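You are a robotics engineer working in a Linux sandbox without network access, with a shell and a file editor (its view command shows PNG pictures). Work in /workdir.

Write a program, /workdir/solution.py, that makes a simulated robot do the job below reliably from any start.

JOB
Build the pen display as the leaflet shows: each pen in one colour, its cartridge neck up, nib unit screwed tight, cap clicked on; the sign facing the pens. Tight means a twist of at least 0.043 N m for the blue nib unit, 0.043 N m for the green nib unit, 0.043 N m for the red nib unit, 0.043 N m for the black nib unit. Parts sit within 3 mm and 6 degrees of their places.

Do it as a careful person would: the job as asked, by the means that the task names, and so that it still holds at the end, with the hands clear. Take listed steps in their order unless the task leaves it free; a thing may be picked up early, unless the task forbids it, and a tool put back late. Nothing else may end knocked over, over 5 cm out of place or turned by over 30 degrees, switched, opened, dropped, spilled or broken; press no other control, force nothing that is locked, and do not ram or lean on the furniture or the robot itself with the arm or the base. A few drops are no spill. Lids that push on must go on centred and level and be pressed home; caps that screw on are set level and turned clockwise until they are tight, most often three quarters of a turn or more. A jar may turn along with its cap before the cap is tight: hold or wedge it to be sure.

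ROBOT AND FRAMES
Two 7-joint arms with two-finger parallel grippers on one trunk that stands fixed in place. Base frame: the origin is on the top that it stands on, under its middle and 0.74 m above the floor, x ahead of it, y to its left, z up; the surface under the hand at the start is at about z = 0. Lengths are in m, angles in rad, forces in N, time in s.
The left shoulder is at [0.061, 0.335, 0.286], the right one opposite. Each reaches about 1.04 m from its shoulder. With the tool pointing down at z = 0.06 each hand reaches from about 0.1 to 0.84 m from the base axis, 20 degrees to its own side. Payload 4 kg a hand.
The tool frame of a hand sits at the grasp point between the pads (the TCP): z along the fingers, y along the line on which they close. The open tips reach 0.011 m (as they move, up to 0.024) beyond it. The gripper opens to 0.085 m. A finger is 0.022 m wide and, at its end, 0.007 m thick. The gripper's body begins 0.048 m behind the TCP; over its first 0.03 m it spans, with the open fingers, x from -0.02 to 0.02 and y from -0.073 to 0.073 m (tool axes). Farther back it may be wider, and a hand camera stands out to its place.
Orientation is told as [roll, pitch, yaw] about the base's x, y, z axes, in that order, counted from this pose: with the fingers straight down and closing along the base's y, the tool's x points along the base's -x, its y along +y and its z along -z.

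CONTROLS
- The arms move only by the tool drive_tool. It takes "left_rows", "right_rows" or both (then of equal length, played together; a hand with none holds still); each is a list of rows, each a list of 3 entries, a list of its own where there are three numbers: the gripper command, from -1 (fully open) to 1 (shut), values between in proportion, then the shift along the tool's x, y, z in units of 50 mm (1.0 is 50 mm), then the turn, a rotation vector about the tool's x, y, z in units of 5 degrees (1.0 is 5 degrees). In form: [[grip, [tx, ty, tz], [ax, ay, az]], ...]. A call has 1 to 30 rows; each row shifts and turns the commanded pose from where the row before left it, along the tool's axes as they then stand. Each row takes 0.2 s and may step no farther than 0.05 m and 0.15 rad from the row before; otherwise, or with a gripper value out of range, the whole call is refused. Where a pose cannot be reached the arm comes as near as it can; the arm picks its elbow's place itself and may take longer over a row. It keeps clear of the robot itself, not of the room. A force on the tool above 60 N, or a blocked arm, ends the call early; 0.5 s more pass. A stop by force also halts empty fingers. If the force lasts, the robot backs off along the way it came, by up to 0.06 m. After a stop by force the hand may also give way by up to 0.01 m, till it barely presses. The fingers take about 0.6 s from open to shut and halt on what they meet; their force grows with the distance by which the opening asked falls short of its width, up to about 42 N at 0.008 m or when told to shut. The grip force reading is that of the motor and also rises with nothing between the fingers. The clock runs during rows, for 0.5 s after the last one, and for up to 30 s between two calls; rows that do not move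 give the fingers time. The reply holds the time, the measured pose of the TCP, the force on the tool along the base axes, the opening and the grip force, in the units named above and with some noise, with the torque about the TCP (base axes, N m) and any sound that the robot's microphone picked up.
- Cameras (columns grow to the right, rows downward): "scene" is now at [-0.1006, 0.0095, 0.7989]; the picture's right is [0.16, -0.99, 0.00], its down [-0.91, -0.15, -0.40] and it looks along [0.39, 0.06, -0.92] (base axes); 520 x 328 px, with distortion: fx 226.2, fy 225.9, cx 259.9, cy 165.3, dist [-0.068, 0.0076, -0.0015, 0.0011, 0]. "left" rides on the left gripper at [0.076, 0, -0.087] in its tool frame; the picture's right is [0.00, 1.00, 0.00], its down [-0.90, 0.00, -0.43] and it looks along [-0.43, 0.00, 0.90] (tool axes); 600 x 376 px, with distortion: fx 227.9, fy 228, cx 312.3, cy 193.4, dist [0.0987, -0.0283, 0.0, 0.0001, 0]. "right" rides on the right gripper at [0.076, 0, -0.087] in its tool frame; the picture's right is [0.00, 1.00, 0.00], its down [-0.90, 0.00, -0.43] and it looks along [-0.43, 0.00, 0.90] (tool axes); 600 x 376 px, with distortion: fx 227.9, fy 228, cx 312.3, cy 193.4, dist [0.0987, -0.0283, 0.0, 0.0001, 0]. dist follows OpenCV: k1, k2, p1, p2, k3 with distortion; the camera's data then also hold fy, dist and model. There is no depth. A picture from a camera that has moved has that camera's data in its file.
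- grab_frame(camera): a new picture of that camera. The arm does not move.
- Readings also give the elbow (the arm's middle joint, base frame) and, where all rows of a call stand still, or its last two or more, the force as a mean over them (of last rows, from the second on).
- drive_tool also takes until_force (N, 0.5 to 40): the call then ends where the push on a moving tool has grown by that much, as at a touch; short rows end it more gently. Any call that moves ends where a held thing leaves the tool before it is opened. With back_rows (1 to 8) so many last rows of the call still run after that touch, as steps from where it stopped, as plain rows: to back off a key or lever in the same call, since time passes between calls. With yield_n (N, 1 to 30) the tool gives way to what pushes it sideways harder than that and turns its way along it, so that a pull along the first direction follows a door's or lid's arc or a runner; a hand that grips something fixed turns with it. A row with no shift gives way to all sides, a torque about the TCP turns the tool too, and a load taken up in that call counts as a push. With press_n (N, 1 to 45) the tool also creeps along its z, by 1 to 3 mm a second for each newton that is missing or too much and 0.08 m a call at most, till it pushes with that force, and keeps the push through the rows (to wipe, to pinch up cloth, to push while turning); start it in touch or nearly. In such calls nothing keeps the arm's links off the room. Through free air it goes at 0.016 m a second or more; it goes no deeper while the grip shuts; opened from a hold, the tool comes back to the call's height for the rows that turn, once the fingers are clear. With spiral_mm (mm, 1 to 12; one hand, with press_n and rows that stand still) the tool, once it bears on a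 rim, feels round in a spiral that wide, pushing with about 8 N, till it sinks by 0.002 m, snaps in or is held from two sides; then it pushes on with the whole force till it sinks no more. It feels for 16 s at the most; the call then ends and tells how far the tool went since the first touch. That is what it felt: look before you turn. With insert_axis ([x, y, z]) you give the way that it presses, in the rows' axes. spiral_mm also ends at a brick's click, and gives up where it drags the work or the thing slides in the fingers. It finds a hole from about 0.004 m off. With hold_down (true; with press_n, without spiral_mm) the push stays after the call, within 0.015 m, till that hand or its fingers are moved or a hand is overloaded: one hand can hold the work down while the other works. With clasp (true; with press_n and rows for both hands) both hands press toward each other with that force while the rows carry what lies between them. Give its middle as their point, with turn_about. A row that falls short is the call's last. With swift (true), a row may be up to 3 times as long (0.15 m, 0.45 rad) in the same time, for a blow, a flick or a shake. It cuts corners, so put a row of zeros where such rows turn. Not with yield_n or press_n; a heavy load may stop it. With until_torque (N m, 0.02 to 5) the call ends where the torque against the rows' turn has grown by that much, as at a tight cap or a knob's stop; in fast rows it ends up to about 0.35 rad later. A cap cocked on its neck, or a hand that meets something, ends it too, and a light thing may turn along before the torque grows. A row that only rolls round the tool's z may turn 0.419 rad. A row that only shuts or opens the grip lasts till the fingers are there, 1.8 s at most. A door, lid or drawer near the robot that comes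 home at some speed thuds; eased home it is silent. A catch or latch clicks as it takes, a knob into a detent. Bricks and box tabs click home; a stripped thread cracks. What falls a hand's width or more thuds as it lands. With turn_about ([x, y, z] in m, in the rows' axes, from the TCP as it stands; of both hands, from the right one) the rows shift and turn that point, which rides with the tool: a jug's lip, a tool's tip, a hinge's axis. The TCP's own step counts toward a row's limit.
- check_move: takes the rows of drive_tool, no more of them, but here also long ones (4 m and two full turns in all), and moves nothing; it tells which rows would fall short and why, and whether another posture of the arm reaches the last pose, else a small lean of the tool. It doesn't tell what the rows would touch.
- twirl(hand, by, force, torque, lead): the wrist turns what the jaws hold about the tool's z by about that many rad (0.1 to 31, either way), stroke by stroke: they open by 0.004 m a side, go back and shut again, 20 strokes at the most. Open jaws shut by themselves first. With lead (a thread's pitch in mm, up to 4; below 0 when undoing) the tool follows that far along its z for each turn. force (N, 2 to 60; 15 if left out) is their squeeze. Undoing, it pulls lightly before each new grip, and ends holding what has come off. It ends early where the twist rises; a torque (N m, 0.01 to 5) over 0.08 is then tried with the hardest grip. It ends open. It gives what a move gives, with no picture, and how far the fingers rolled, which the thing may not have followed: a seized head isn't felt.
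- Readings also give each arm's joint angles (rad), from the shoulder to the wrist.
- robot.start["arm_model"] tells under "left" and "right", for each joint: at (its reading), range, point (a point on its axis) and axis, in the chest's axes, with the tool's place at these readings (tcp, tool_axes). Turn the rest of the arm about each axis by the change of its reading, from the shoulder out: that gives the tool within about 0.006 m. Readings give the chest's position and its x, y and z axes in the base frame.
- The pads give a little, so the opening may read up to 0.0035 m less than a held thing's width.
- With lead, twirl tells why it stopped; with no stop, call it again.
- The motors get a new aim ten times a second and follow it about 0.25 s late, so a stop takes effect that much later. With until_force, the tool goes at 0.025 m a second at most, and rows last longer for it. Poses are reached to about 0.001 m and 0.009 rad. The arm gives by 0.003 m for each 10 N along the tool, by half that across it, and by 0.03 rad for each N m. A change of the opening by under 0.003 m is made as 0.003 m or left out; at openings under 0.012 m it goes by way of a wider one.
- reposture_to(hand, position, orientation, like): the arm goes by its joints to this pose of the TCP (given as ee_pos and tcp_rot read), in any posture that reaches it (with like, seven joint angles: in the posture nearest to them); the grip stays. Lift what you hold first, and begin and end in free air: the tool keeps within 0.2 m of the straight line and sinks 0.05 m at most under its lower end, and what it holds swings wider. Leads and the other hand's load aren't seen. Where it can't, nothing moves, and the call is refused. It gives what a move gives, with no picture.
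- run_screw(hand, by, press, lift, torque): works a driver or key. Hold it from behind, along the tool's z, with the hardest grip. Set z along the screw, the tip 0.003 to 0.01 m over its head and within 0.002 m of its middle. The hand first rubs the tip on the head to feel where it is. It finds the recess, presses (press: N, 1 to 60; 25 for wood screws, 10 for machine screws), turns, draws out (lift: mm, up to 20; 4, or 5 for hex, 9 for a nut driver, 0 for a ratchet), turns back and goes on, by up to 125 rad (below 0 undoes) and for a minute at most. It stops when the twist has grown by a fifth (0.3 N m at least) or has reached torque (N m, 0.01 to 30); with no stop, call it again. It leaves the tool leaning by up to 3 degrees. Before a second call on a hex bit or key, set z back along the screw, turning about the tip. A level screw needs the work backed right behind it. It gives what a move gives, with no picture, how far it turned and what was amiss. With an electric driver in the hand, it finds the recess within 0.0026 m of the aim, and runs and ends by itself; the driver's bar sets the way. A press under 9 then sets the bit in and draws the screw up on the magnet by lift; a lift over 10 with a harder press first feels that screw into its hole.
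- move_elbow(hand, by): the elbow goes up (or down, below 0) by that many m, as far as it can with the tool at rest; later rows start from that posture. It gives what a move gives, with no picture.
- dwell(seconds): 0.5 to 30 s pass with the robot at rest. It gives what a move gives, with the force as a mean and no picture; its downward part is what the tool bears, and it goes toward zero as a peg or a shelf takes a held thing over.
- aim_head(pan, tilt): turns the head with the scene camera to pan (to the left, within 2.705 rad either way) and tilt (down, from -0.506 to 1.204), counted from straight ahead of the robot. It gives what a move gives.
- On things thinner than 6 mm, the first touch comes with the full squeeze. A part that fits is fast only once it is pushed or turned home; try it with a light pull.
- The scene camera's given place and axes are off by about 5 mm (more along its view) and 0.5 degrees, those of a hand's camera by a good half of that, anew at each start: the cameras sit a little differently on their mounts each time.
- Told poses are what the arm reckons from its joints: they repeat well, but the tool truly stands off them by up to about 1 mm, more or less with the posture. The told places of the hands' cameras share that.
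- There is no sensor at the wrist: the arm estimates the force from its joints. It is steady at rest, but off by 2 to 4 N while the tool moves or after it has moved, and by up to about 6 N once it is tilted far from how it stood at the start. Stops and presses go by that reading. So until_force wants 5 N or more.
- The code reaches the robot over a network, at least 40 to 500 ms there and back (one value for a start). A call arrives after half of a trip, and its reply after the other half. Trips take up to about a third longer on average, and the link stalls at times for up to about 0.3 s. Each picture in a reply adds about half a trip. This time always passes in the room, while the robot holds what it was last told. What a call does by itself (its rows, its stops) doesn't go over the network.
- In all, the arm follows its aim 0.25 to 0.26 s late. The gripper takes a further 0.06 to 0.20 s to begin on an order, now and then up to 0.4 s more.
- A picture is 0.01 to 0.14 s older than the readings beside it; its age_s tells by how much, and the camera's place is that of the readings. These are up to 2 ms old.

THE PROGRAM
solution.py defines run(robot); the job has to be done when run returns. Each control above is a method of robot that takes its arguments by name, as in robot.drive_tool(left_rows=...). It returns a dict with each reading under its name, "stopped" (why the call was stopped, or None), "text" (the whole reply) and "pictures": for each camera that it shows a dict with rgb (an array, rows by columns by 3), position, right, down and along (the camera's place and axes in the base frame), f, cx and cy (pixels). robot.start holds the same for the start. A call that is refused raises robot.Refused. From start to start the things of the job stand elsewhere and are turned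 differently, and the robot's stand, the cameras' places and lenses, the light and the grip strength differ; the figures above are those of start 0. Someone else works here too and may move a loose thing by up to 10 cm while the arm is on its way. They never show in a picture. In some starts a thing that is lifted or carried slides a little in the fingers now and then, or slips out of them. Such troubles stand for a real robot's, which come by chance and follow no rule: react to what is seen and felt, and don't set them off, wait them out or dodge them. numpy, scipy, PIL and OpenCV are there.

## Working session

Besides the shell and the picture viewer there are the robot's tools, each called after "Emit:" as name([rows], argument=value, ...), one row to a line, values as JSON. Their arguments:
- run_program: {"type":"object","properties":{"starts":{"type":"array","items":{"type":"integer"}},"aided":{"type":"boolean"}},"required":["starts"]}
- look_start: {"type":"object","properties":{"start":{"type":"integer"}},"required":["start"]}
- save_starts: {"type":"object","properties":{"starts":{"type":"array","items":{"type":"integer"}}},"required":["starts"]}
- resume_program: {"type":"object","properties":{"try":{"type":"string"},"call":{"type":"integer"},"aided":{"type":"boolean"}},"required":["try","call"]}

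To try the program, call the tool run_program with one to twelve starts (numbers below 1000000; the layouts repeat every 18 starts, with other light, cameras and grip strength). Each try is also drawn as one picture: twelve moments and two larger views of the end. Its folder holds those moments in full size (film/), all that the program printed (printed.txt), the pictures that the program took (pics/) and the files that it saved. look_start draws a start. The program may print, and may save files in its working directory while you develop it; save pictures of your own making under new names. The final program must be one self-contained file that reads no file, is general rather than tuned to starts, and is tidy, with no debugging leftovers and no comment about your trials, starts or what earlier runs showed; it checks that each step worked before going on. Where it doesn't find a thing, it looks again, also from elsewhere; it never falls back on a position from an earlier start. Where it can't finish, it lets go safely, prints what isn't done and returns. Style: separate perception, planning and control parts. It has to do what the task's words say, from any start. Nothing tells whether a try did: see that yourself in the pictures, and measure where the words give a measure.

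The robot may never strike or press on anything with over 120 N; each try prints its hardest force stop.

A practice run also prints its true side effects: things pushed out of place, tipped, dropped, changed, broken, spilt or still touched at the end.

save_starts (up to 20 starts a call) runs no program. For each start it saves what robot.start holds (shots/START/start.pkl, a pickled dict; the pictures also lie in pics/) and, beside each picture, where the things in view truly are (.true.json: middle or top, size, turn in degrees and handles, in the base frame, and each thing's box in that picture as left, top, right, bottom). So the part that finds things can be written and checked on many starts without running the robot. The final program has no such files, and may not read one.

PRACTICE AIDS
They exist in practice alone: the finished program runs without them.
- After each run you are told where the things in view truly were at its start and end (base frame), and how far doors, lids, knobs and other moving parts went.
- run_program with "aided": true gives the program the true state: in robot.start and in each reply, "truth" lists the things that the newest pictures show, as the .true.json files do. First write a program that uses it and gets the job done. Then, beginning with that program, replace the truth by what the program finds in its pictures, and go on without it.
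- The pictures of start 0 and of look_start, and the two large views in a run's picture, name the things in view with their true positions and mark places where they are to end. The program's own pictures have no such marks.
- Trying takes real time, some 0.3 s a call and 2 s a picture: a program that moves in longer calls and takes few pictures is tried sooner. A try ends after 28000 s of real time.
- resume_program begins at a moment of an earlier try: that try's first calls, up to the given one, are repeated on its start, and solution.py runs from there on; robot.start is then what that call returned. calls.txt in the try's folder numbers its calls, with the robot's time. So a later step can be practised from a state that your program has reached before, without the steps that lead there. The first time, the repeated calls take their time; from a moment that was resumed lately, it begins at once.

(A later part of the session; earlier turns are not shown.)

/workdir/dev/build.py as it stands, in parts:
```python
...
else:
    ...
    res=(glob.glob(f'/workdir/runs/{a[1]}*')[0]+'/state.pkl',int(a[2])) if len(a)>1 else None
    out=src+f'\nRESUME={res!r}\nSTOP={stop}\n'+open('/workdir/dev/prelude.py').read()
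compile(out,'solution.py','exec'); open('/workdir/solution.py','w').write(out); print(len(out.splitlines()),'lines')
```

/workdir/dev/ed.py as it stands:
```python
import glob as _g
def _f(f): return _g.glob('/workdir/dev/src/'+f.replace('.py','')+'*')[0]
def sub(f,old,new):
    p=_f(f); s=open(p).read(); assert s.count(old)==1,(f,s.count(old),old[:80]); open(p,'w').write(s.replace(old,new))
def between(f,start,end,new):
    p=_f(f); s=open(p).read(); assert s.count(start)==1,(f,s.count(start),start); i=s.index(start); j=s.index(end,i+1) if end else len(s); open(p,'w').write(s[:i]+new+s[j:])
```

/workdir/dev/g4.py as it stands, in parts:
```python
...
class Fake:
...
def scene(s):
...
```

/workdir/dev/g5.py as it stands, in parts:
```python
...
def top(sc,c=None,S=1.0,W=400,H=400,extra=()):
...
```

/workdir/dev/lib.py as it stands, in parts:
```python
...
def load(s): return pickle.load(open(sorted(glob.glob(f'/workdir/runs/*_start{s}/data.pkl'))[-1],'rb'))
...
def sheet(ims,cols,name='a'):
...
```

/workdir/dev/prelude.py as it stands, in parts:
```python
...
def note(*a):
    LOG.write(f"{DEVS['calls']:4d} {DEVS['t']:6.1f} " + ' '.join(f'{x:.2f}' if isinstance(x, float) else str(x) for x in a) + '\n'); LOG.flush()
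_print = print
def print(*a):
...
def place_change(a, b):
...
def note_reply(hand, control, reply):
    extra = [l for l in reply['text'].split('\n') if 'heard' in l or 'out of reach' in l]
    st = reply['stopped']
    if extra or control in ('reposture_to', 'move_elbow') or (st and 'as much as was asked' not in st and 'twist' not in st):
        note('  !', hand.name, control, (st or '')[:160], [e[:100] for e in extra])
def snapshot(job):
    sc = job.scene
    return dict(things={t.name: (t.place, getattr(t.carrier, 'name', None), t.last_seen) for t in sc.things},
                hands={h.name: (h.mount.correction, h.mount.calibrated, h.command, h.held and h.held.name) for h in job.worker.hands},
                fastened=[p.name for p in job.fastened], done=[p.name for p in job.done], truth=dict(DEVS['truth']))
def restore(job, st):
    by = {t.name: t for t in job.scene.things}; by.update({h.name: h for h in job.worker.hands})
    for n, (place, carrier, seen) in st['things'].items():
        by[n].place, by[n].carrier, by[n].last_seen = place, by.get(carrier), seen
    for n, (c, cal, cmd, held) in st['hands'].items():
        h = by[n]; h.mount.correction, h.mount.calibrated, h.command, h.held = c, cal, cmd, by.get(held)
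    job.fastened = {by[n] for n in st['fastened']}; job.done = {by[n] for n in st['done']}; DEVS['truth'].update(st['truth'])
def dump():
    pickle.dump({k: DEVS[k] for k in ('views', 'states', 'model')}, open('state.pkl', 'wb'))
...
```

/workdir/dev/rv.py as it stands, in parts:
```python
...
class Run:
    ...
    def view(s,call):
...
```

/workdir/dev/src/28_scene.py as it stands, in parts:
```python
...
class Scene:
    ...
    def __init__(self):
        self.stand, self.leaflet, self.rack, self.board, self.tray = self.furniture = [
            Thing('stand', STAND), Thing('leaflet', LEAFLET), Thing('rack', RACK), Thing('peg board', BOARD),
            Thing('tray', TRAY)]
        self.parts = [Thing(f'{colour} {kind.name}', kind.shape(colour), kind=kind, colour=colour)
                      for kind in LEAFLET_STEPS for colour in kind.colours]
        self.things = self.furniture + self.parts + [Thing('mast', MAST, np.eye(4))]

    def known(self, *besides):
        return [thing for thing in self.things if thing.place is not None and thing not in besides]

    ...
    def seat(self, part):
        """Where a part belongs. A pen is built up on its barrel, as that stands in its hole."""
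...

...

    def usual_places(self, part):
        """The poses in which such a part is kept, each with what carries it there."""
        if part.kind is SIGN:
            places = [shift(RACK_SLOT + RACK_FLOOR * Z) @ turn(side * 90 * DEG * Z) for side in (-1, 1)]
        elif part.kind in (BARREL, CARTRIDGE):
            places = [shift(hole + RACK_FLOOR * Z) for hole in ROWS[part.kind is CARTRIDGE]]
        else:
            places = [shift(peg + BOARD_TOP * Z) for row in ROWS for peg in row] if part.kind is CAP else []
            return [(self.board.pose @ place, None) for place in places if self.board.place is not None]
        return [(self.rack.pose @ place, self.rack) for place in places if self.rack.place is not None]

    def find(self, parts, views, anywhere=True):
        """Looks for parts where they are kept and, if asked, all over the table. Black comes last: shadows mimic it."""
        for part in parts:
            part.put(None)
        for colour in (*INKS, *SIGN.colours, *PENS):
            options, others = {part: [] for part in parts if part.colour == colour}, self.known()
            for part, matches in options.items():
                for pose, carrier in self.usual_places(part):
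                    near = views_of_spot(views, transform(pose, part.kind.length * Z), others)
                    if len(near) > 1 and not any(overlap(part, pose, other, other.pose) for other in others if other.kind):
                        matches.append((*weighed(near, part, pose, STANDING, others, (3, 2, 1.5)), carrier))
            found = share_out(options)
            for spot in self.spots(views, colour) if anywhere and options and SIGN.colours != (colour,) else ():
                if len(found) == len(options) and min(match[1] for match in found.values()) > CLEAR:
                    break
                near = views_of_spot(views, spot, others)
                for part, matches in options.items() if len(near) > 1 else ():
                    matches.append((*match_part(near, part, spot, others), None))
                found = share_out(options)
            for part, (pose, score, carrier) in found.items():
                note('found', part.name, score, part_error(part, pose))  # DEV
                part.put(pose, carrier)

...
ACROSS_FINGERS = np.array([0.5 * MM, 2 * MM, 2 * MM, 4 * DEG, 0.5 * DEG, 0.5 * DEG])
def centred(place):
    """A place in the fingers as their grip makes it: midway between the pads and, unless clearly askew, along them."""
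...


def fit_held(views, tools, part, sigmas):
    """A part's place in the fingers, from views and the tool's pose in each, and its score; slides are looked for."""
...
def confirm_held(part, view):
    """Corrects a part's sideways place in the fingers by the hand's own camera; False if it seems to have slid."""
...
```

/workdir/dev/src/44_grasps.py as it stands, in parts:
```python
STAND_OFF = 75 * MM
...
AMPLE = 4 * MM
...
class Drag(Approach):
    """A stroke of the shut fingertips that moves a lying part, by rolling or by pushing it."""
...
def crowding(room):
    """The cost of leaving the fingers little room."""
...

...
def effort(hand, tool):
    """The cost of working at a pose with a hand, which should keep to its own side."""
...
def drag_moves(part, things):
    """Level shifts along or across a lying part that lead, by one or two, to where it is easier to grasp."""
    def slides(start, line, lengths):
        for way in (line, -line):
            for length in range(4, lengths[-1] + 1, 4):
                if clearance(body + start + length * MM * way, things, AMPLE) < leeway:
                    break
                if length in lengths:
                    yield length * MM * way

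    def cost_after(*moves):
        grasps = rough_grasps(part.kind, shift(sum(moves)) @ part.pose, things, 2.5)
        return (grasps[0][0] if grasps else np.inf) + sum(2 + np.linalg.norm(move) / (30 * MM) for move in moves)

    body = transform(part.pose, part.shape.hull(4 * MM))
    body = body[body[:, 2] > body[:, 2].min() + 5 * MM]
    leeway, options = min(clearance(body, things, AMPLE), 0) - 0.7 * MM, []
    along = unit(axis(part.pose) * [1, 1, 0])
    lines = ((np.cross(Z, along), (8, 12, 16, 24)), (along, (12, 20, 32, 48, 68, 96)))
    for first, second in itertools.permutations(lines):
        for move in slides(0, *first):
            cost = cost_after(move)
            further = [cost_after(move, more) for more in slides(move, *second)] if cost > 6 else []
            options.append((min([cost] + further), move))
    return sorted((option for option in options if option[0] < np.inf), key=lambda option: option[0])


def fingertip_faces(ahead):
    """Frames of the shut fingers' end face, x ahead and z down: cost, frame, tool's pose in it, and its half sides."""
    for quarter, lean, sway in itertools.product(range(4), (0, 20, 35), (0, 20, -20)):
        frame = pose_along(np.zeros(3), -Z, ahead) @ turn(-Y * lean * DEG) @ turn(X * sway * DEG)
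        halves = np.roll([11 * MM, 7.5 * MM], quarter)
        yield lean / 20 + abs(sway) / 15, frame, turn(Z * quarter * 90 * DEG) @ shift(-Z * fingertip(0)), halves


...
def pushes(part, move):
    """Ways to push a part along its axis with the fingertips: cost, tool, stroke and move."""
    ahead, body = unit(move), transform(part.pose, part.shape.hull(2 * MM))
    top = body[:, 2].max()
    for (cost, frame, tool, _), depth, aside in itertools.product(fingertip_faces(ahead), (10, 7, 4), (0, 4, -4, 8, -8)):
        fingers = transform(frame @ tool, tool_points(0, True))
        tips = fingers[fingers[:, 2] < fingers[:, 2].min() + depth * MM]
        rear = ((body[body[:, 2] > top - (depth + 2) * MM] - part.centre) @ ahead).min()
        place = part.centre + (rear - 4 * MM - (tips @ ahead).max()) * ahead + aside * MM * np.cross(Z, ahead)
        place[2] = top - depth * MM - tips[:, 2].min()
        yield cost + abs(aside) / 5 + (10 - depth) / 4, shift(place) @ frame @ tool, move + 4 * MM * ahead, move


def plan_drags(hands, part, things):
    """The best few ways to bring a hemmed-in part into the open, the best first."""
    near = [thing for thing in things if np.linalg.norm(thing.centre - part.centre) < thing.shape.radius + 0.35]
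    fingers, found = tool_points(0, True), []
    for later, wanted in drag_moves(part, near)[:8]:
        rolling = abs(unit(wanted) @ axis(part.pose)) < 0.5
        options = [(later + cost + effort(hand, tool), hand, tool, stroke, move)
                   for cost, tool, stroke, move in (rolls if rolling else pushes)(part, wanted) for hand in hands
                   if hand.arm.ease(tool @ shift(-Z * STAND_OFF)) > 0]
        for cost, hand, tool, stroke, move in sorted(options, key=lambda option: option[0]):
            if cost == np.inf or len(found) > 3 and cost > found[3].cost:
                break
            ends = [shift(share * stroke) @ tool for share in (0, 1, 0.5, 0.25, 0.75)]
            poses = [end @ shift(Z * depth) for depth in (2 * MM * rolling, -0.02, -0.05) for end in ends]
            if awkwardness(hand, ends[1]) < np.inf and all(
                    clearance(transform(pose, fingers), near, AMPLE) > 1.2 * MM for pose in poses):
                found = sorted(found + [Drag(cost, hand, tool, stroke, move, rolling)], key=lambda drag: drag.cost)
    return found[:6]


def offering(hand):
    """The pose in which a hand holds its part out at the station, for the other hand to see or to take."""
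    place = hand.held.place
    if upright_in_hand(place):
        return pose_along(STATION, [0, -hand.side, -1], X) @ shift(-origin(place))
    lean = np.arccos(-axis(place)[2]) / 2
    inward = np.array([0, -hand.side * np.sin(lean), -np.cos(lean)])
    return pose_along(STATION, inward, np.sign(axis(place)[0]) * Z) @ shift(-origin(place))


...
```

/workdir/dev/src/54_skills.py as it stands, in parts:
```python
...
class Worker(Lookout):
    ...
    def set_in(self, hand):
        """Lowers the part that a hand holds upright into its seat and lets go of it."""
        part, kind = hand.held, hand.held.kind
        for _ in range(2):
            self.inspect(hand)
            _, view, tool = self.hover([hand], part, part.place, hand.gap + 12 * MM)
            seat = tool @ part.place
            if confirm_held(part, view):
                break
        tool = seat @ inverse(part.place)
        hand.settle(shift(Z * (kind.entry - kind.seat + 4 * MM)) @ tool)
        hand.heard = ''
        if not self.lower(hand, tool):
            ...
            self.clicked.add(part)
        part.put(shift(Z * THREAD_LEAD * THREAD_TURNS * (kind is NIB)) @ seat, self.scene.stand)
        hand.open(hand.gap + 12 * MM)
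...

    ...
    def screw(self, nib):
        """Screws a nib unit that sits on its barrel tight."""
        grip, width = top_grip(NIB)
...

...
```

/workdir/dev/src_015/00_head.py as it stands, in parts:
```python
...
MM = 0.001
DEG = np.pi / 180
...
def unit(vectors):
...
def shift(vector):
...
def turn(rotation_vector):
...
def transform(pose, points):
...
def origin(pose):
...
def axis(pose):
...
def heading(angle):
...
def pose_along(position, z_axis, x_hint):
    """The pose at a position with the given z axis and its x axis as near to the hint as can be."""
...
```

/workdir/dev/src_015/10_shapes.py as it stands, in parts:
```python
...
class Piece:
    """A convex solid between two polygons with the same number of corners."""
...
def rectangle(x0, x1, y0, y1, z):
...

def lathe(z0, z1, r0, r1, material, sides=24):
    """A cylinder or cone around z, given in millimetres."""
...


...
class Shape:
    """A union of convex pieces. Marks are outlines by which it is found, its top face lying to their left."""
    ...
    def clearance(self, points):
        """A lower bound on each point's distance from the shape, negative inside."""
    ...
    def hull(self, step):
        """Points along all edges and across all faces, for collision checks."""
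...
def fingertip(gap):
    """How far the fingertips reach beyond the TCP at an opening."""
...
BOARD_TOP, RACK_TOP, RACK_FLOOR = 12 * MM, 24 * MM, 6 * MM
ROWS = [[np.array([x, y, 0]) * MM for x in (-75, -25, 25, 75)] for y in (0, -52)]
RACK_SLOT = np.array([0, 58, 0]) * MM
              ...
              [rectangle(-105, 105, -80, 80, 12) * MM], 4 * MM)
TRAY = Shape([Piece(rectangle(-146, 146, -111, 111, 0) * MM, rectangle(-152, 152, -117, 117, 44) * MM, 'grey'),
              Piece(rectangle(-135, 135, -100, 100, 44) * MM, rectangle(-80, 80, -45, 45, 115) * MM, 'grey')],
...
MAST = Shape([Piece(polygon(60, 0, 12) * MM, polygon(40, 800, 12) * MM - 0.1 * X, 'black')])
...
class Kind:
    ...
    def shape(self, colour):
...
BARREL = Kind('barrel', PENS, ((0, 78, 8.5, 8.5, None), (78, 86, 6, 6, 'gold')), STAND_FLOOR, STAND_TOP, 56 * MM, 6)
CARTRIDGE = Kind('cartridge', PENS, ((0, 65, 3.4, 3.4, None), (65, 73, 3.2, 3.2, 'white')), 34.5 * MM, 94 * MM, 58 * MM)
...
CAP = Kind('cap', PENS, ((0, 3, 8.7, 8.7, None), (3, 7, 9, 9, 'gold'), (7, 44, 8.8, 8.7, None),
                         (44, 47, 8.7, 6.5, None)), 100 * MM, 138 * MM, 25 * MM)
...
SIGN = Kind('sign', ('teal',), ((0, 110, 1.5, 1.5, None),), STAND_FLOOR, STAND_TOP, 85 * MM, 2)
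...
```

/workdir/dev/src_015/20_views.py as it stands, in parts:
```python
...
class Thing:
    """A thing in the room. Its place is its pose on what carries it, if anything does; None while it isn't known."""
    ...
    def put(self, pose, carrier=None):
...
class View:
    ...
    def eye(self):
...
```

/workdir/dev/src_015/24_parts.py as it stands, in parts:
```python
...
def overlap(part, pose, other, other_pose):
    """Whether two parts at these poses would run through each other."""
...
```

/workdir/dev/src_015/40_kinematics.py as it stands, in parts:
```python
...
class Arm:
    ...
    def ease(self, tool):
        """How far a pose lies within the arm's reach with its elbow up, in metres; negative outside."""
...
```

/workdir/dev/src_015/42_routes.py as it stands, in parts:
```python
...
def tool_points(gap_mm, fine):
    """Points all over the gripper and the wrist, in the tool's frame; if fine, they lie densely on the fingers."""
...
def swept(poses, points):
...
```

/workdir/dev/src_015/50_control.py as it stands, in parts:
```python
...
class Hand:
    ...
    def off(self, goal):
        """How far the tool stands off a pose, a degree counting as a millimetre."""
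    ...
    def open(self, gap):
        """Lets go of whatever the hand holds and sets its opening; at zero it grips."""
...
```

View /workdir/pics/a.png

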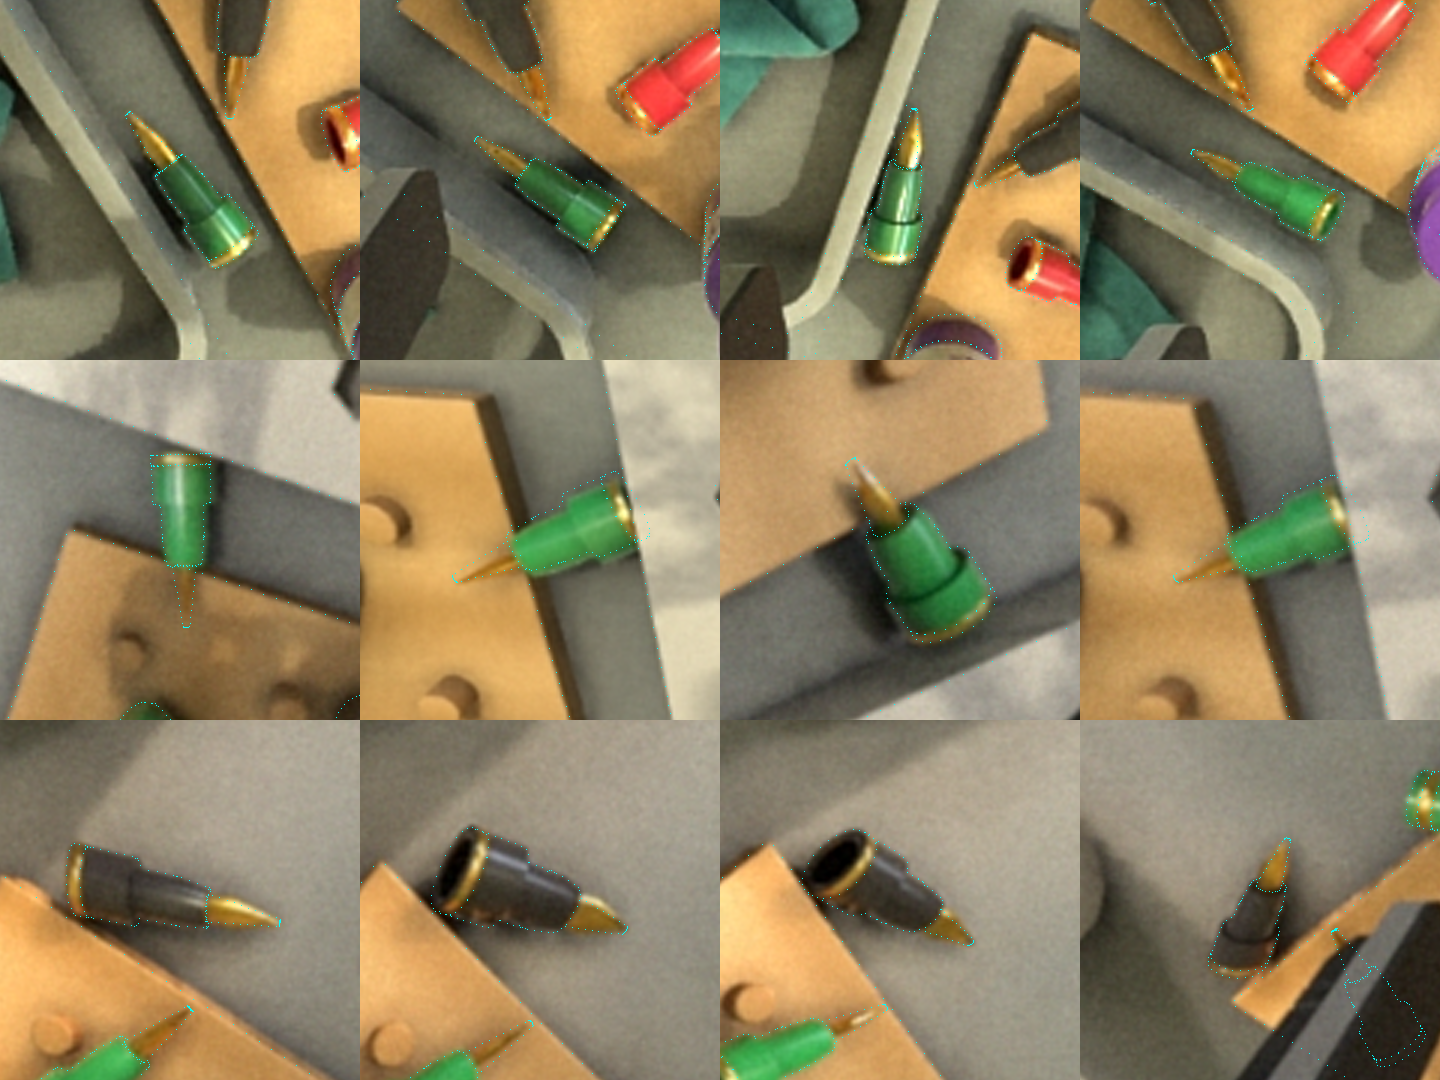

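```bash
cd /workdir; export OMP_NUM_THREADS=1 OPENBLAS_NUM_THREADS=1; python - <<'E'
exec(open('/workdir/dev/ed.py').read())
sub('44_grasps','''    along = unit(axis(part.pose) * [1, 1, 0])
    lines = ((np.cross(Z, along), (8, 12, 16, 24)), (along, (12, 20, 32, 48, 68, 96)))
    for first, second in itertools.permutations(lines):
        for move in slides(0, *first):
            cost = cost_after(move)
            further = [cost_after(move, more) for more in slides(move, *second)] if cost > 6 else []
            options.append((min([cost] + further), move))
''','''    yaw = np.arctan2(axis(part.pose)[1], axis(part.pose)[0])
    across = (heading(yaw + np.pi / 2), (8, 12, 16, 24, 36, 52))
    along = [(heading(yaw + askew * DEG), (12, 20, 32, 48, 68, 96)) for askew in (0, 12, -12)]
    for first, second in [(across, along[0])] + [(line, across) for line in along]:
        for move in slides(0, *first):
            cost = cost_after(move)
            further = [cost_after(move, more) for more in slides(move, *second)] if cost > 7 else []
            options.append((min([cost] + further) + (first is along[1] or first is along[2]), move))
''')
sub('44_grasps','''    for later, wanted in drag_moves(part, near)[:8]:
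        rolling = abs(unit(wanted) @ axis(part.pose)) < 0.5
        options = [(later + cost + effort(hand, tool), hand, tool, stroke, move)
                   for cost, tool, stroke, move in (rolls if rolling else pushes)(part, wanted) for hand in hands
                   if hand.arm.ease(tool @ shift(-Z * STAND_OFF)) > 0]
        for cost, hand, tool, stroke, move in sorted(options, key=lambda option: option[0]):
''','''    for later, wanted in drag_moves(part, near)[:16]:
        if len(found) > 3 and later > found[3].cost:
            break
        sideways = abs(unit(wanted) @ axis(part.pose)) < 0.5
        options = [(later + cost + effort(hand, tool), hand, tool, stroke, move, method is rolls)
                   for method in (pushes, rolls)[:1 + sideways] for cost, tool, stroke, move in method(part, wanted)
                   for hand in hands if hand.arm.ease(tool @ shift(-Z * STAND_OFF)) > 0]
        for cost, hand, tool, stroke, move, rolling in sorted(options, key=lambda option: option[0]):
''')
sub('44_grasps','"""Ways to push a part along its axis with the fingertips:','"""Ways to push a part from behind with the fingertips:')
sub('10_shapes','''TRAY = Shape([Piece(rectangle(-146, 146, -111, 111, 0) * MM, rectangle(-152, 152, -117, 117, 44) * MM, 'grey'),''',
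'''TRAY = Shape([Piece(bevelled(146, 111, 10, 0) * MM, bevelled(152, 117, 10, 44) * MM, 'grey'),''')
sub('10_shapes','''def lathe(''','''def bevelled(x, y, bevel, z):
    """A rectangle of these half sides with its corners cut off."""
    half = [(x - bevel, -y), (x, bevel - y), (x, y - bevel), (x - bevel, y)]
    return np.array([(side * a, side * b, z) for side in (1, -1) for a, b in half], float)


def lathe(''')
E
timeout 570 python dev/g4.py 9 10 1 0 15 8| cut -c1-170 | grep -E "drag|^[0-9]+:|NONE" | sed -E 's/ nib unit/ nib/; s/side +//'
```

```text
9: blue nib c14.0 l room 0.5 lean 18 (1s) | drag ('r', 20, 'roll', 16, 4.6) (3s)
    green nib NONE [ 384.8  -288.97    5.46] tilt 101 (0s) | drag None (4s)
    blue cap c9.4 r room 0.8 lean 15 (1s) | drag ('r', 20, 'push', 12, 4.0) (2s)
10: green nib c18.2 r USELESS room 0.3 lean 16 (1s) | drag ('r', 20, 'push', 8, 14.6) (1s)
    red nib NONE [ 425.82 -219.1     6.44] tilt 101 (0s) | drag ('r', 20, 'push', 68, 7.8) (4s)
1: blue nib c13.7 r USELESS room 2.6 lean 2 (1s)
    black nib NONE [ 135.31 -266.14    6.02] tilt 101 (0s) | drag ('r', 40, 'push', 48, 9.3) (4s)
0: blue nib c7.9 l room 2.9 lean 18 (0s)
    black nib c11.8 r room 0.1 lean 15 (0s) | drag ('r', 0, 'push', 68, 5.3) (3s)
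15: blue nib c11.1 r room 0.7 lean 15 (0s) | drag ('r', 0, 'roll', 12, 3.1) (3s)
    green nib c15.8 l room 0.7 lean 19 (0s) | drag ('r', 40, 'push', 12, 8.7) (5s)
    red nib c19.9 l USELESS room 0.9 lean 11 (0s) | drag ('r', 20, 'push', 20, 7.1) (3s)
    black nib c20.9 l USELESS room 0.7 lean 8 (1s) | drag ('r', 20, 'roll', 16, 5.5) (4s)
    blue cap c12.0 r room 0.2 lean 15 (1s) | drag ('r', 20, 'push', 8, 5.2) (3s)
    green cap NONE [ 265.95 -176.46    8.48] tilt 89 (0s) | drag ('r', 0, 'roll', 12, 4.1) (3s)
    black cap c9.3 r room 0.2 lean 14 (1s) | drag ('r', 0, 'roll', 8, 3.3) (2s)
8: red nib c11.9 r USELESS room 2.7 lean 11 (1s)
    black nib c16.2 l room 0.3 lean 18 (0s) | drag ('r', 20, 'push', 68, 6.3) (4s)
```

```bash
cd /workdir; export OMP_NUM_THREADS=1 OPENBLAS_NUM_THREADS=1; python - <<'E'
exec(open('/workdir/dev/g5.py').read().split("if __name__=='__main__':\n    sheet")[0])
ims=[]
for s,name in ((9,'green nib unit'),(10,'green nib unit')):
    st=load(s)['start']; sc=scene(s); H=[Fake(st,n) for n in('left','right')]; H[0].other,H[1].other=H[1],H[0]
    p=[t for t in sc.parts if t.name==name][0]; near=sc.known(p)
    M=drag_moves(p,near); print([(round(float(c),1),(m*1000).round()) for c,m in M][:8])
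    ims.append(top(sc,p.centre,2.2,600,600))
    for c,m in M[:3]:
        best=[]
        for cost,tool,stroke,move in pushes(p,m):
            e=[effort(h,tool) for h in H]
            if min(e)<np.inf:
                cl=[(round(min(clearance(transform(shift(k*stroke)@tool@shift(Z*d),tool_points(0,True)),[t],AMPLE) for k in(0,.5,1) for d in(0,-.02))*1000,1),t.name) for t in near if np.linalg.norm(t.centre-p.centre)<.45]
                best.append((min(cl),round(cost,1),axis(tool).round(2),round(origin(tool)[2],4)))
        best.sort(key=lambda b:-b[0][0]); print(m*1000,len(best),best[:3])
sheet(ims,2)
E
```

```text
[(7.8, array([ 2., 68., -0.])), (8.6, array([ 1., 48., -0.])), (8.6, array([ 2., 96., -0.])), (8.8, array([ -2., -96.,   0.]))]
[ 1.54 67.98 -0.  ] 515 [((np.float64(0.9), 'tray'), 3.1, array([ 0.,  0., -1.]), np.float64(0.0391)), ((np.float64(0.9), 'tray'), 3.1, array([ 0.,  0., -1.]), np.float64(0.0391)), ((np.float64(0.2), 'peg board'), 2.4, array([ 0.,  0., -1.]), np.float64(0.0361))]
[ 1.08 47.99 -0.  ] 515 [((np.float64(0.9), 'tray'), 3.1, array([ 0.,  0., -1.]), np.float64(0.0391)), ((np.float64(0.9), 'tray'), 4.1, array([-0.01, -0.34, -0.94]), np.float64(0.0402)), ((np.float64(0.9), 'tray'), 3.1, array([ 0.,  0., -1.]), np.float64(0.0391))]
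[ 2.17 95.98 -0.  ] 515 [((np.float64(0.9), 'tray'), 3.1, array([ 0.,  0., -1.]), np.float64(0.0391)), ((np.float64(0.9), 'tray'), 3.1, array([ 0.,  0., -1.]), np.float64(0.0391)), ((np.float64(0.2), 'peg board'), 2.4, array([ 0.,  0., -1.]), np.float64(0.0361))]
[(12.6, array([8., 3., 0.]))]
[7.51 2.75 0.  ] 456 [((np.float64(4.0), 'black barrel'), 1.5, array([ 0.,  0., -1.]), np.float64(0.0401)), ((np.float64(4.0), 'black barrel'), 2.3, array([ 0.,  0., -1.]), np.float64(0.0401)), ((np.float64(4.0), 'black barrel'), 2.3, array([ 0.,  0., -1.]), np.float64(0.0401))]
```

View /workdir/pics/a.png

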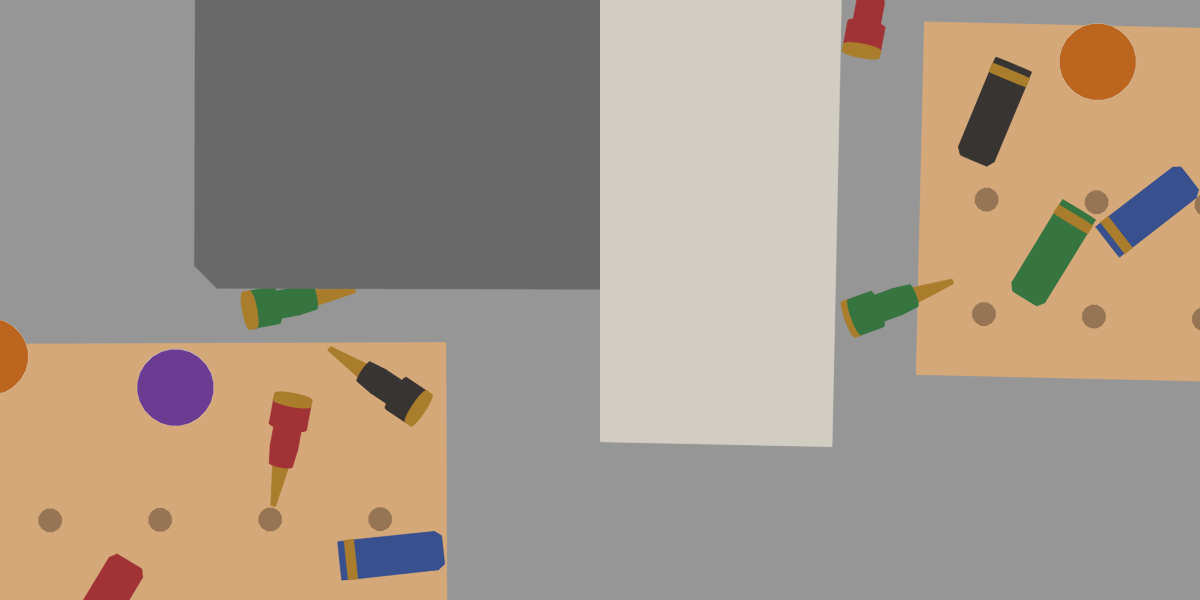

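```bash
cd /workdir; export OMP_NUM_THREADS=1 OPENBLAS_NUM_THREADS=1; python - <<'E'
exec(open('/workdir/dev/ed.py').read())
between('44_grasps','''    across = (heading(yaw + np.pi / 2)''','''    return sorted((option''','''    lengths = ((12, 20, 32, 48, 68, 96), (8, 12, 16, 24, 36, 52))
    for quarter, askew in ((0, 0), (0, 12), (0, -12), (1, 0), (1, 20), (1, -20)):
        first, second = (heading(yaw + angle * DEG) for angle in (90 * quarter + askew, 90 - 90 * quarter))
        for move in slides(0, first, lengths[quarter]):
            cost = cost_after(move)
            further = [cost_after(move, more) for more in slides(move, second, lengths[1 - quarter])] if cost > 7 else []
            options.append((min([cost] + further) + abs(askew) / 12, move))
''')
sub('44_grasps','itertools.product(range(4), (0, 20, 35), (0, 20, -20))','itertools.product(range(4), (0, 20, 35), (0, 12, -12, 25, -25))')
between('44_grasps','''    for (cost, frame, tool, _), depth, aside''','''def plan_drags''','''    for (cost, frame, tool, _), depth in itertools.product(fingertip_faces(ahead), (10, 7, 4)):
        fingers = transform(frame @ tool, tool_points(0, True))
        tips = fingers[fingers[:, 2] < fingers[:, 2].min() + depth * MM]
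        rear = ((body[body[:, 2] > top - (depth + 2) * MM] - part.centre) @ ahead).min()
        place = part.centre + (rear - 4 * MM - (tips @ ahead).max()) * ahead
        place[2] = top - depth * MM - tips[:, 2].min()
        for aside in np.arange(-7.5, 8, 2.5):
            yield (cost + abs(aside) / 5 + (10 - depth) / 4, shift(place + aside * MM * np.cross(Z, ahead)) @ frame @ tool,
                   move + 4 * MM * ahead, move)


''')
between('44_grasps','''def plan_drags''','''def offering''','''def room_along(tool, stroke, sinking, things):
    """How far the shut fingers stay from other things as they come in, make a stroke and leave."""
    room = AMPLE
    for depth, share in itertools.product((sinking, -0.02, -0.05), (0, 1, 0.5, 0.25, 0.75)):
        room = clearance(transform(shift(share * stroke) @ tool @ shift(Z * depth), tool_points(0, True)), things, room)
        if room < 0:
            break
    return room


def plan_drags(hands, part, things):
    """The best few ways to bring a hemmed-in part into the open, the best first."""
    near = [thing for thing in things if np.linalg.norm(thing.centre - part.centre) < thing.shape.radius + 0.35]
    options, found = [], []
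    for later, wanted in drag_moves(part, near)[:12]:
        for method in (pushes, rolls) if abs(unit(wanted) @ axis(part.pose)) < 0.1 else (pushes,):
            options += [(later + cost, *way, method is rolls) for cost, *way in method(part, wanted)]
    for least, tool, stroke, move, rolling in sorted(options, key=lambda option: option[0]):
        if len(found) > 5 and least > found[5].cost:
            break
        ends = [end @ shift(-Z * back) for end in (tool, shift(stroke) @ tool) for back in (0, STAND_OFF)]
        able = [hand for hand in hands if all(hand.arm.ease(end) > 0 for end in ends)]
        if able and (room := room_along(tool, stroke, 2 * MM * rolling, near)) > 0.5 * MM:
            found += [Drag(least + crowding(room) / 2 + effort(hand, tool), hand, tool, stroke, move, rolling)
                      for hand in able if effort(hand, tool) < np.inf]
            found.sort(key=lambda drag: drag.cost)
    return found[:8]


''')
E
timeout 570 python dev/g4.py 9 10 1 0 15 8 11 17| cut -c1-170 | grep -E "drag|^[0-9]+:|NONE" | sed -E 's/ nib unit/ nib/; s/side +//'
```

```text
9: blue nib c14.0 l room 0.5 lean 18 (1s) | drag ('r', 25, 'roll', 16, 4.4) (8s)
    green nib NONE [ 384.8  -288.97    5.46] tilt 101 (0s) | drag ('r', 37, 'push', 96, 16.7) (6s)
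    blue cap c9.4 r room 0.8 lean 15 (1s) | drag ('r', 12, 'push', 12, 3.6) (2s)
10: green nib c18.2 r USELESS room 0.3 lean 16 (1s) | drag ('r', 12, 'push', 52, 11.6) (6s)
    red nib NONE [ 425.82 -219.1     6.44] tilt 101 (0s) | drag ('r', 0, 'push', 32, 8.1) (9s)
1: blue nib c13.7 r USELESS room 2.6 lean 2 (1s)
    black nib NONE [ 135.31 -266.14    6.02] tilt 101 (0s) | drag ('l', 0, 'roll', 18, 9.5) (62s)
0: blue nib c7.9 l room 2.9 lean 18 (0s)
    black nib c11.8 r room 0.1 lean 15 (0s) | drag ('r', 0, 'push', 68, 5.5) (2s)
15: blue nib c11.1 r room 0.7 lean 15 (0s) | drag ('r', 0, 'roll', 12, 3.1) (2s)
    green nib c15.8 l room 0.7 lean 19 (0s) | drag ('r', 25, 'push', 32, 8.1) (46s)
    red nib c19.9 l USELESS room 0.9 lean 11 (0s) | drag ('r', 25, 'push', 20, 7.2) (11s)
    black nib c20.9 l USELESS room 0.7 lean 8 (0s) | drag ('r', 12, 'roll', 16, 5.1) (9s)
    blue cap c12.0 r room 0.2 lean 15 (0s) | drag ('r', 25, 'push', 8, 6.1) (15s)
    green cap NONE [ 265.95 -176.46    8.48] tilt 89 (0s) | drag ('r', 12, 'roll', 16, 4.0) (3s)
    black cap c9.3 r room 0.2 lean 14 (0s) | drag ('r', 0, 'roll', 8, 3.3) (3s)
8: red nib c11.9 r USELESS room 2.7 lean 11 (0s)
    black nib c16.2 l room 0.3 lean 18 (0s) | drag ('r', 12, 'push', 32, 7.3) (46s)
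11: blue nib c9.2 r room 0.7 lean 18 (0s) | drag ('r', 12, 'roll', 12, 3.8) (2s)
    green nib c19.7 l room 0.6 lean 29 (0s) | drag ('r', 25, 'push', 32, 6.5) (27s)
    red nib c18.5 l room 1.3 lean 25 (0s) | drag ('r', 25, 'roll', 8, 4.4) (2s)
17: green nib c21.0 l USELESS room 1.5 lean 5 (0s) | drag ('r', 12, 'push', 12, 4.3) (8s)
    black nib c9.3 r room 1.0 lean 15 (0s) | drag ('r', 0, 'roll', 12, 2.9) (2s)
    black cap NONE [ 316.61 -276.45    8.59] tilt 89 (0s) | drag ('r', 0, 'roll', 12, 3.4) (3s)
```

```bash
cd /workdir; export OMP_NUM_THREADS=1 OPENBLAS_NUM_THREADS=1; python - <<'E'
exec(open('/workdir/dev/ed.py').read())
between('44_grasps','def fingertip_faces','def room_along','''class Face:
    """The end of the shut fingers, turned for a stroke: its frame has x ahead and z down, and leans away."""

    def __init__(self, ahead, quarter, lean, sway):
        self.cost = lean / 20 + abs(sway) / 15
        self.frame = pose_along(np.zeros(3), -Z, ahead) @ turn(-Y * lean * DEG) @ turn(X * sway * DEG)
        self.tool = self.frame @ turn(Z * quarter * 90 * DEG) @ shift(-Z * fingertip(0))
        self.half_length, half_width = np.roll([11 * MM, 7.5 * MM], quarter)
        self.lowest = -np.sign(self.frame[2, 1].round(3)) * half_width


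def rolls(part, move, face):
    """Ways to roll a part sideways under the fingertips, as far as their end is long: cost, tool, stroke and move."""
    low, high, radius, *_ = max(part.kind.profile, key=lambda section: section[2] + (section[1] - section[0]) / 20)
    ahead, (forward, sideways, _) = unit(move), face.frame[:3, :3].T
    contact = transform(part.pose, Z * (low + high) / 2 * MM) + radius * MM * unit(np.cross(forward, np.cross(Z, ahead)))
    for length, aside in itertools.product(np.array([19, 13, 9, 5]) * MM, np.array([0, 5, -5]) * MM):
        if length < 2 * face.half_length and abs(ahead @ axis(part.pose)) < 0.1:
            rolled = min(length - 1 * MM, np.linalg.norm(move))
            place = contact + (face.half_length - length) * forward + (aside - face.lowest) * sideways
            yield (abs(aside) / (8 * MM) + 3 * (np.linalg.norm(move) / rolled - 1), shift(place) @ face.tool,
                   rolled * (ahead + forward), rolled * ahead)


def pushes(part, move, face):
    """Ways to push a part from behind with the fingertips: cost, tool, stroke and move."""
    ahead, body = unit(move), transform(part.pose, part.shape.hull(2 * MM))
    top, fingers = body[:, 2].max(), transform(face.tool, tool_points(0, True))
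    for depth in (10, 7, 4):
        tips = fingers[fingers[:, 2] < fingers[:, 2].min() + depth * MM]
        rear = ((body[body[:, 2] > top - (depth + 2) * MM] - part.centre) @ ahead).min()
        place = part.centre + (rear - 4 * MM - (tips @ ahead).max()) * ahead
        place[2] = top - depth * MM - tips[:, 2].min()
        for aside in np.arange(-7.5, 8, 2.5):
            yield (abs(aside) / 5 + (10 - depth) / 4, shift(place + aside * MM * np.cross(Z, ahead)) @ face.tool,
                   move + 4 * MM * ahead, move)


''')
between('44_grasps','''    options, found = [], []
    for later, wanted''','''def offering''','''    options, found = [], []
    for later, wanted in drag_moves(part, near)[:12]:
        for turns in itertools.product(range(4), (0, 20, 35), (0, 12, -12, 25, -25)):
            face = Face(unit(wanted), *turns)
            options += [(later + face.cost + effort(hand, shift(part.centre) @ face.tool), hand, wanted, face)
                        for hand in hands]
    for least, hand, wanted, face in sorted(options, key=lambda option: option[0]):
        if least >= (found[5].cost if len(found) > 5 else np.inf):
            break
        ways = [(*way, method is rolls) for method in (pushes, rolls) for way in method(part, wanted, face)]
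        for cost, tool, stroke, move, rolling in ways:
            if least + cost < (found[5].cost if len(found) > 5 else np.inf):
                room = room_along(tool, stroke, 2 * MM * rolling, near)
                ends = [end @ shift(-Z * back) for end in (tool, shift(stroke) @ tool) for back in (0, STAND_OFF)]
                if room > 0.5 * MM and all(hand.arm.ease(end) > 0 for end in ends):
                    found.append(Drag(least + cost + crowding(room) / 2, hand, tool, stroke, move, rolling))
                    found.sort(key=lambda drag: drag.cost)
    return found[:8]


''')
between('44_grasps','''    room = AMPLE
    for depth, share''','''def plan_drags''','''    room, points = AMPLE, tool_points(0, True)
    for depths, group in (((sinking,), points[points[:, 2] > -25 * MM][::3]), ((sinking, -0.02, -0.05), points)):
        poses = [shift(share * stroke) @ tool @ shift(Z * depth) for depth in depths for share in np.linspace(0, 1, 5)]
        if room > 0:
            room = clearance(swept(poses, group), things, room)
    return room


''')
E
timeout 570 python dev/g4.py 9 10 1 0 15 8 11 17| cut -c1-170 | grep -E "drag|^[0-9]+:|NONE" | sed -E 's/ nib unit/ nib/; s/side +//'
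```

```text
9: blue nib c14.0 l room 0.5 lean 18 (1s) | drag ('r', 25, 'roll', 16, 4.7) (1s)
    green nib NONE [ 384.8  -288.97    5.46] tilt 101 (0s) | drag ('r', 37, 'push', 96, 16.2) (8s)
    blue cap c9.4 r room 0.8 lean 15 (1s) | drag ('r', 12, 'push', 12, 3.7) (1s)
10: green nib c18.2 r USELESS room 0.3 lean 16 (1s) | drag ('r', 12, 'push', 52, 11.8) (2s)
    red nib NONE [ 425.82 -219.1     6.44] tilt 101 (0s) | drag ('r', 0, 'push', 32, 8.1) (6s)
1: blue nib c13.7 r USELESS room 2.6 lean 2 (1s)
    black nib NONE [ 135.31 -266.14    6.02] tilt 101 (0s) | drag ('l', 0, 'roll', 18, 9.2) (3s)
0: blue nib c7.9 l room 2.9 lean 18 (0s)
    black nib c11.8 r room 0.1 lean 15 (0s) | drag ('r', 12, 'push', 68, 5.8) (1s)
15: blue nib c11.1 r room 0.7 lean 15 (0s) | drag ('r', 0, 'roll', 12, 3.2) (2s)
    green nib c15.8 l room 0.7 lean 19 (0s) | drag ('r', 25, 'push', 32, 8.3) (1s)
    red nib c19.9 l USELESS room 0.9 lean 11 (0s) | drag ('r', 25, 'push', 20, 7.8) (1s)
    black nib c20.9 l USELESS room 0.7 lean 8 (0s) | drag ('r', 12, 'roll', 16, 5.3) (1s)
    blue cap c12.0 r room 0.2 lean 15 (0s) | drag ('r', 12, 'push', 12, 6.1) (2s)
    green cap NONE [ 265.95 -176.46    8.48] tilt 89 (0s) | drag ('r', 12, 'roll', 16, 4.0) (2s)
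    black cap c9.3 r room 0.2 lean 14 (0s) | drag ('r', 20, 'roll', 8, 3.8) (1s)
8: red nib c11.9 r USELESS room 2.7 lean 11 (0s)
    black nib c16.2 l room 0.3 lean 18 (0s) | drag ('r', 12, 'push', 32, 7.4) (2s)
11: blue nib c9.2 r room 0.7 lean 18 (0s) | drag ('r', 12, 'roll', 12, 3.6) (1s)
    green nib c19.7 l room 0.6 lean 29 (0s) | drag ('r', 25, 'push', 32, 6.5) (1s)
    red nib c18.5 l room 1.3 lean 25 (0s) | drag ('r', 25, 'roll', 8, 4.4) (1s)
17: green nib c21.0 l USELESS room 1.5 lean 5 (0s) | drag ('r', 12, 'push', 12, 4.2) (1s)
    black nib c9.3 r room 1.0 lean 15 (0s) | drag ('r', 0, 'push', 12, 3.0) (1s)
    black cap NONE [ 316.61 -276.45    8.59] tilt 89 (0s) | drag ('r', 0, 'roll', 12, 3.4) (2s)
```

```bash
cd /workdir; export OMP_NUM_THREADS=1 OPENBLAS_NUM_THREADS=1; python - <<'E'
exec(open('/workdir/dev/ed.py').read())
between('28_scene','    def usual_places','    def find(','''    def usual_places(self, part):
        """The poses in which such a part is kept, or was last put, each with what carries it there."""
        on_rack = {SIGN: [shift(RACK_SLOT + RACK_FLOOR * Z) @ turn(side * 90 * DEG * Z) for side in (-1, 1)],
                   BARREL: [shift(hole + RACK_FLOOR * Z) for hole in ROWS[0]],
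                   CARTRIDGE: [shift(hole + RACK_FLOOR * Z) for hole in ROWS[1]]}
        places = [(self.rack.pose @ place, self.rack) for place in on_rack.get(part.kind, ())]
        if part.kind is CAP:
            places += [(self.board.pose @ shift(peg + BOARD_TOP * Z), None) for row in ROWS for peg in row]
        if part in self.delivered:
            places.append((self.seat(part), self.stand))
        return places

''')
sub('28_scene','''        self.things = self.furniture + self.parts + [Thing('mast', MAST, np.eye(4))]
''','''        self.things = self.furniture + self.parts + [Thing('mast', MAST, np.eye(4))]
        self.delivered = set()
''')
sub('28_scene','''not any(overlap(part, pose, other, other.pose) for other in others if other.kind):''','''not any(overlap(part, pose, other, other.pose) for other in others
                                                 if other.kind and other.carrier is not self.stand):''')
sub('54_skills','''        part.put(shift(Z * THREAD_LEAD''','''        self.scene.delivered.add(part)
        part.put(shift(Z * THREAD_LEAD''')
s=open('/workdir/dev/prelude.py').read()
s=s.replace("done=[p.name for p in job.done], truth","done=[p.name for p in job.done], clicked=[p.name for p in job.worker.clicked], delivered=[p.name for p in sc.delivered], truth")
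s=s.replace("; DEVS['truth'].update(st['truth'])","; DEVS['truth'].update(st['truth'])\n    job.worker.clicked = {by[n] for n in st.get('clicked', ())}; job.scene.delivered = {by[n] for n in st.get('delivered', ())}")
s=s.replace("[e[:100] for e in extra]","[e[-110:] for e in extra], *([hand.joints, hand.other.joints] if 'reach' in str(extra) and control == 'drive_tool' else [])")
s=s.replace("f'{x:.2f}' if isinstance(x, float)","f'{x:.2f}' if isinstance(x, (float, np.floating))")
open('/workdir/dev/prelude.py','w').write(s)
E
python - <<'E'
exec(open('/workdir/dev/rv.py').read().split("if __name__")[0])
VERB=True
r=Run('015')
for c in (369,490,501,564,576,646,748,831,906,1020,1145):
    S=r.scene(c); h=[h for h in S.hands.values() if h.held][0]; p=h.held; v=r.view(c); p0=p.place; print(c,p.name,confirm_held(p,v))
for c in (486,560,642,891,1140,365):
    c=min(r.V,key=lambda k:abs(k-c)); S=r.scene(c); h=[h for h in S.hands.values() if h.held][0]; p=h.held; v=r.view(c)
    seen,score=fit_held([v],[h.pose],p,ACROSS_FINGERS); print(c,p.name,round(score,2),place_change(centred(seen),seen),place_change(p.place,centred(seen)))
E
python dev/build.py dev
```

```text
own view 0.52500045 [0.19 0.79] d[-0.67  0.16 -0.08] r[-0.4   0.77 -0.  ]
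369 blue cartridge True
own view 0.7979989 [-2.04  2.33] d[-1.8  -1.36  0.03] r[ 2.43 -3.19  0.01]
490 red nib unit True
own view 0.799514 [-2.05  3.74] d[-2.83 -1.37 -0.07] r[ 2.68 -4.43  0.02]
501 red nib unit False
own view 0.049935907 [4.34 2.29] d[-1.74  2.77  0.11] r[-3.   -1.37  0.  ]
564 blue nib unit False
own view 0.26366314 [4.99 2.59] d[-1.87  3.17 -0.04] r[-5.34 -2.67  0.02]
576 blue nib unit False
own view 0.7402453 [0.82 0.98] d[-0.85  0.52  0.23] r[ 0.86 -0.81  0.  ]
646 green nib unit True
own view 0.6187962 [-1.23  0.52] d[-0.4  -0.8   0.01] r[ 1.19 -0.76 -0.  ]
748 black nib unit True
own view 0.69516915 [-0.12  0.01] d[-0.01 -0.09 -0.02] r[-0.11  3.74  0.  ]
831 green cap True
own view 0.66049767 [-1.51  0.85] d[-0.75 -1.06  0.1 ] r[ 1.61  2.74 -0.01]
906 blue cap True
own view 0.7513941 [-0.19 -0.2 ] d[ 0.4  -0.13 -0.47] r[-0.01  3.41 -0.  ]
1020 black cap True
own view 0.80223584 [-0.89  1.14] d[-0.89 -0.62 -0.04] r[ 1.01  3.01 -0.01]
1145 red cap True
486 red nib unit 0.7 d[ 0.   -0.27 -0.  ] r[ 0. -0. -0.] d[ 0.56 -0.81 -0.26] r[ 1.88 -0.23 -0.01]
560 blue nib unit 0.61 d[-0.   -0.56 -0.  ] r[-0.  0. -0.] d[-0.29  2.36 -0.34] r[-3.94 -0.24  0.01]
642 green nib unit 0.76 d[-0.   -0.22 -0.  ] r[ 0.9   0.   -0.01] d[ 0.3  -0.03  0.05] r[ 0.09 -0.34  0.01]
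891 blue cap 0.71 d[-0.   0.9 -0. ] r[ 0. -0.  0.] d[-0.63 -1.64 -0.22] r[2.02 0.27 0.01]
1140 red cap 0.73 d[-0.   -0.59 -0.  ] r[ 0.79 -0.   -0.  ] d[-0.22  0.23  0.2 ] r[-0.01  0.11 -0.  ]
365 blue cartridge 0.75 d[-0.   -0.75 -0.  ] r[ 0.13 -0.   -0.  ] d[-0.31 -0.14 -0.42] r[0.04 0.02 0.  ]
2285 lines
```

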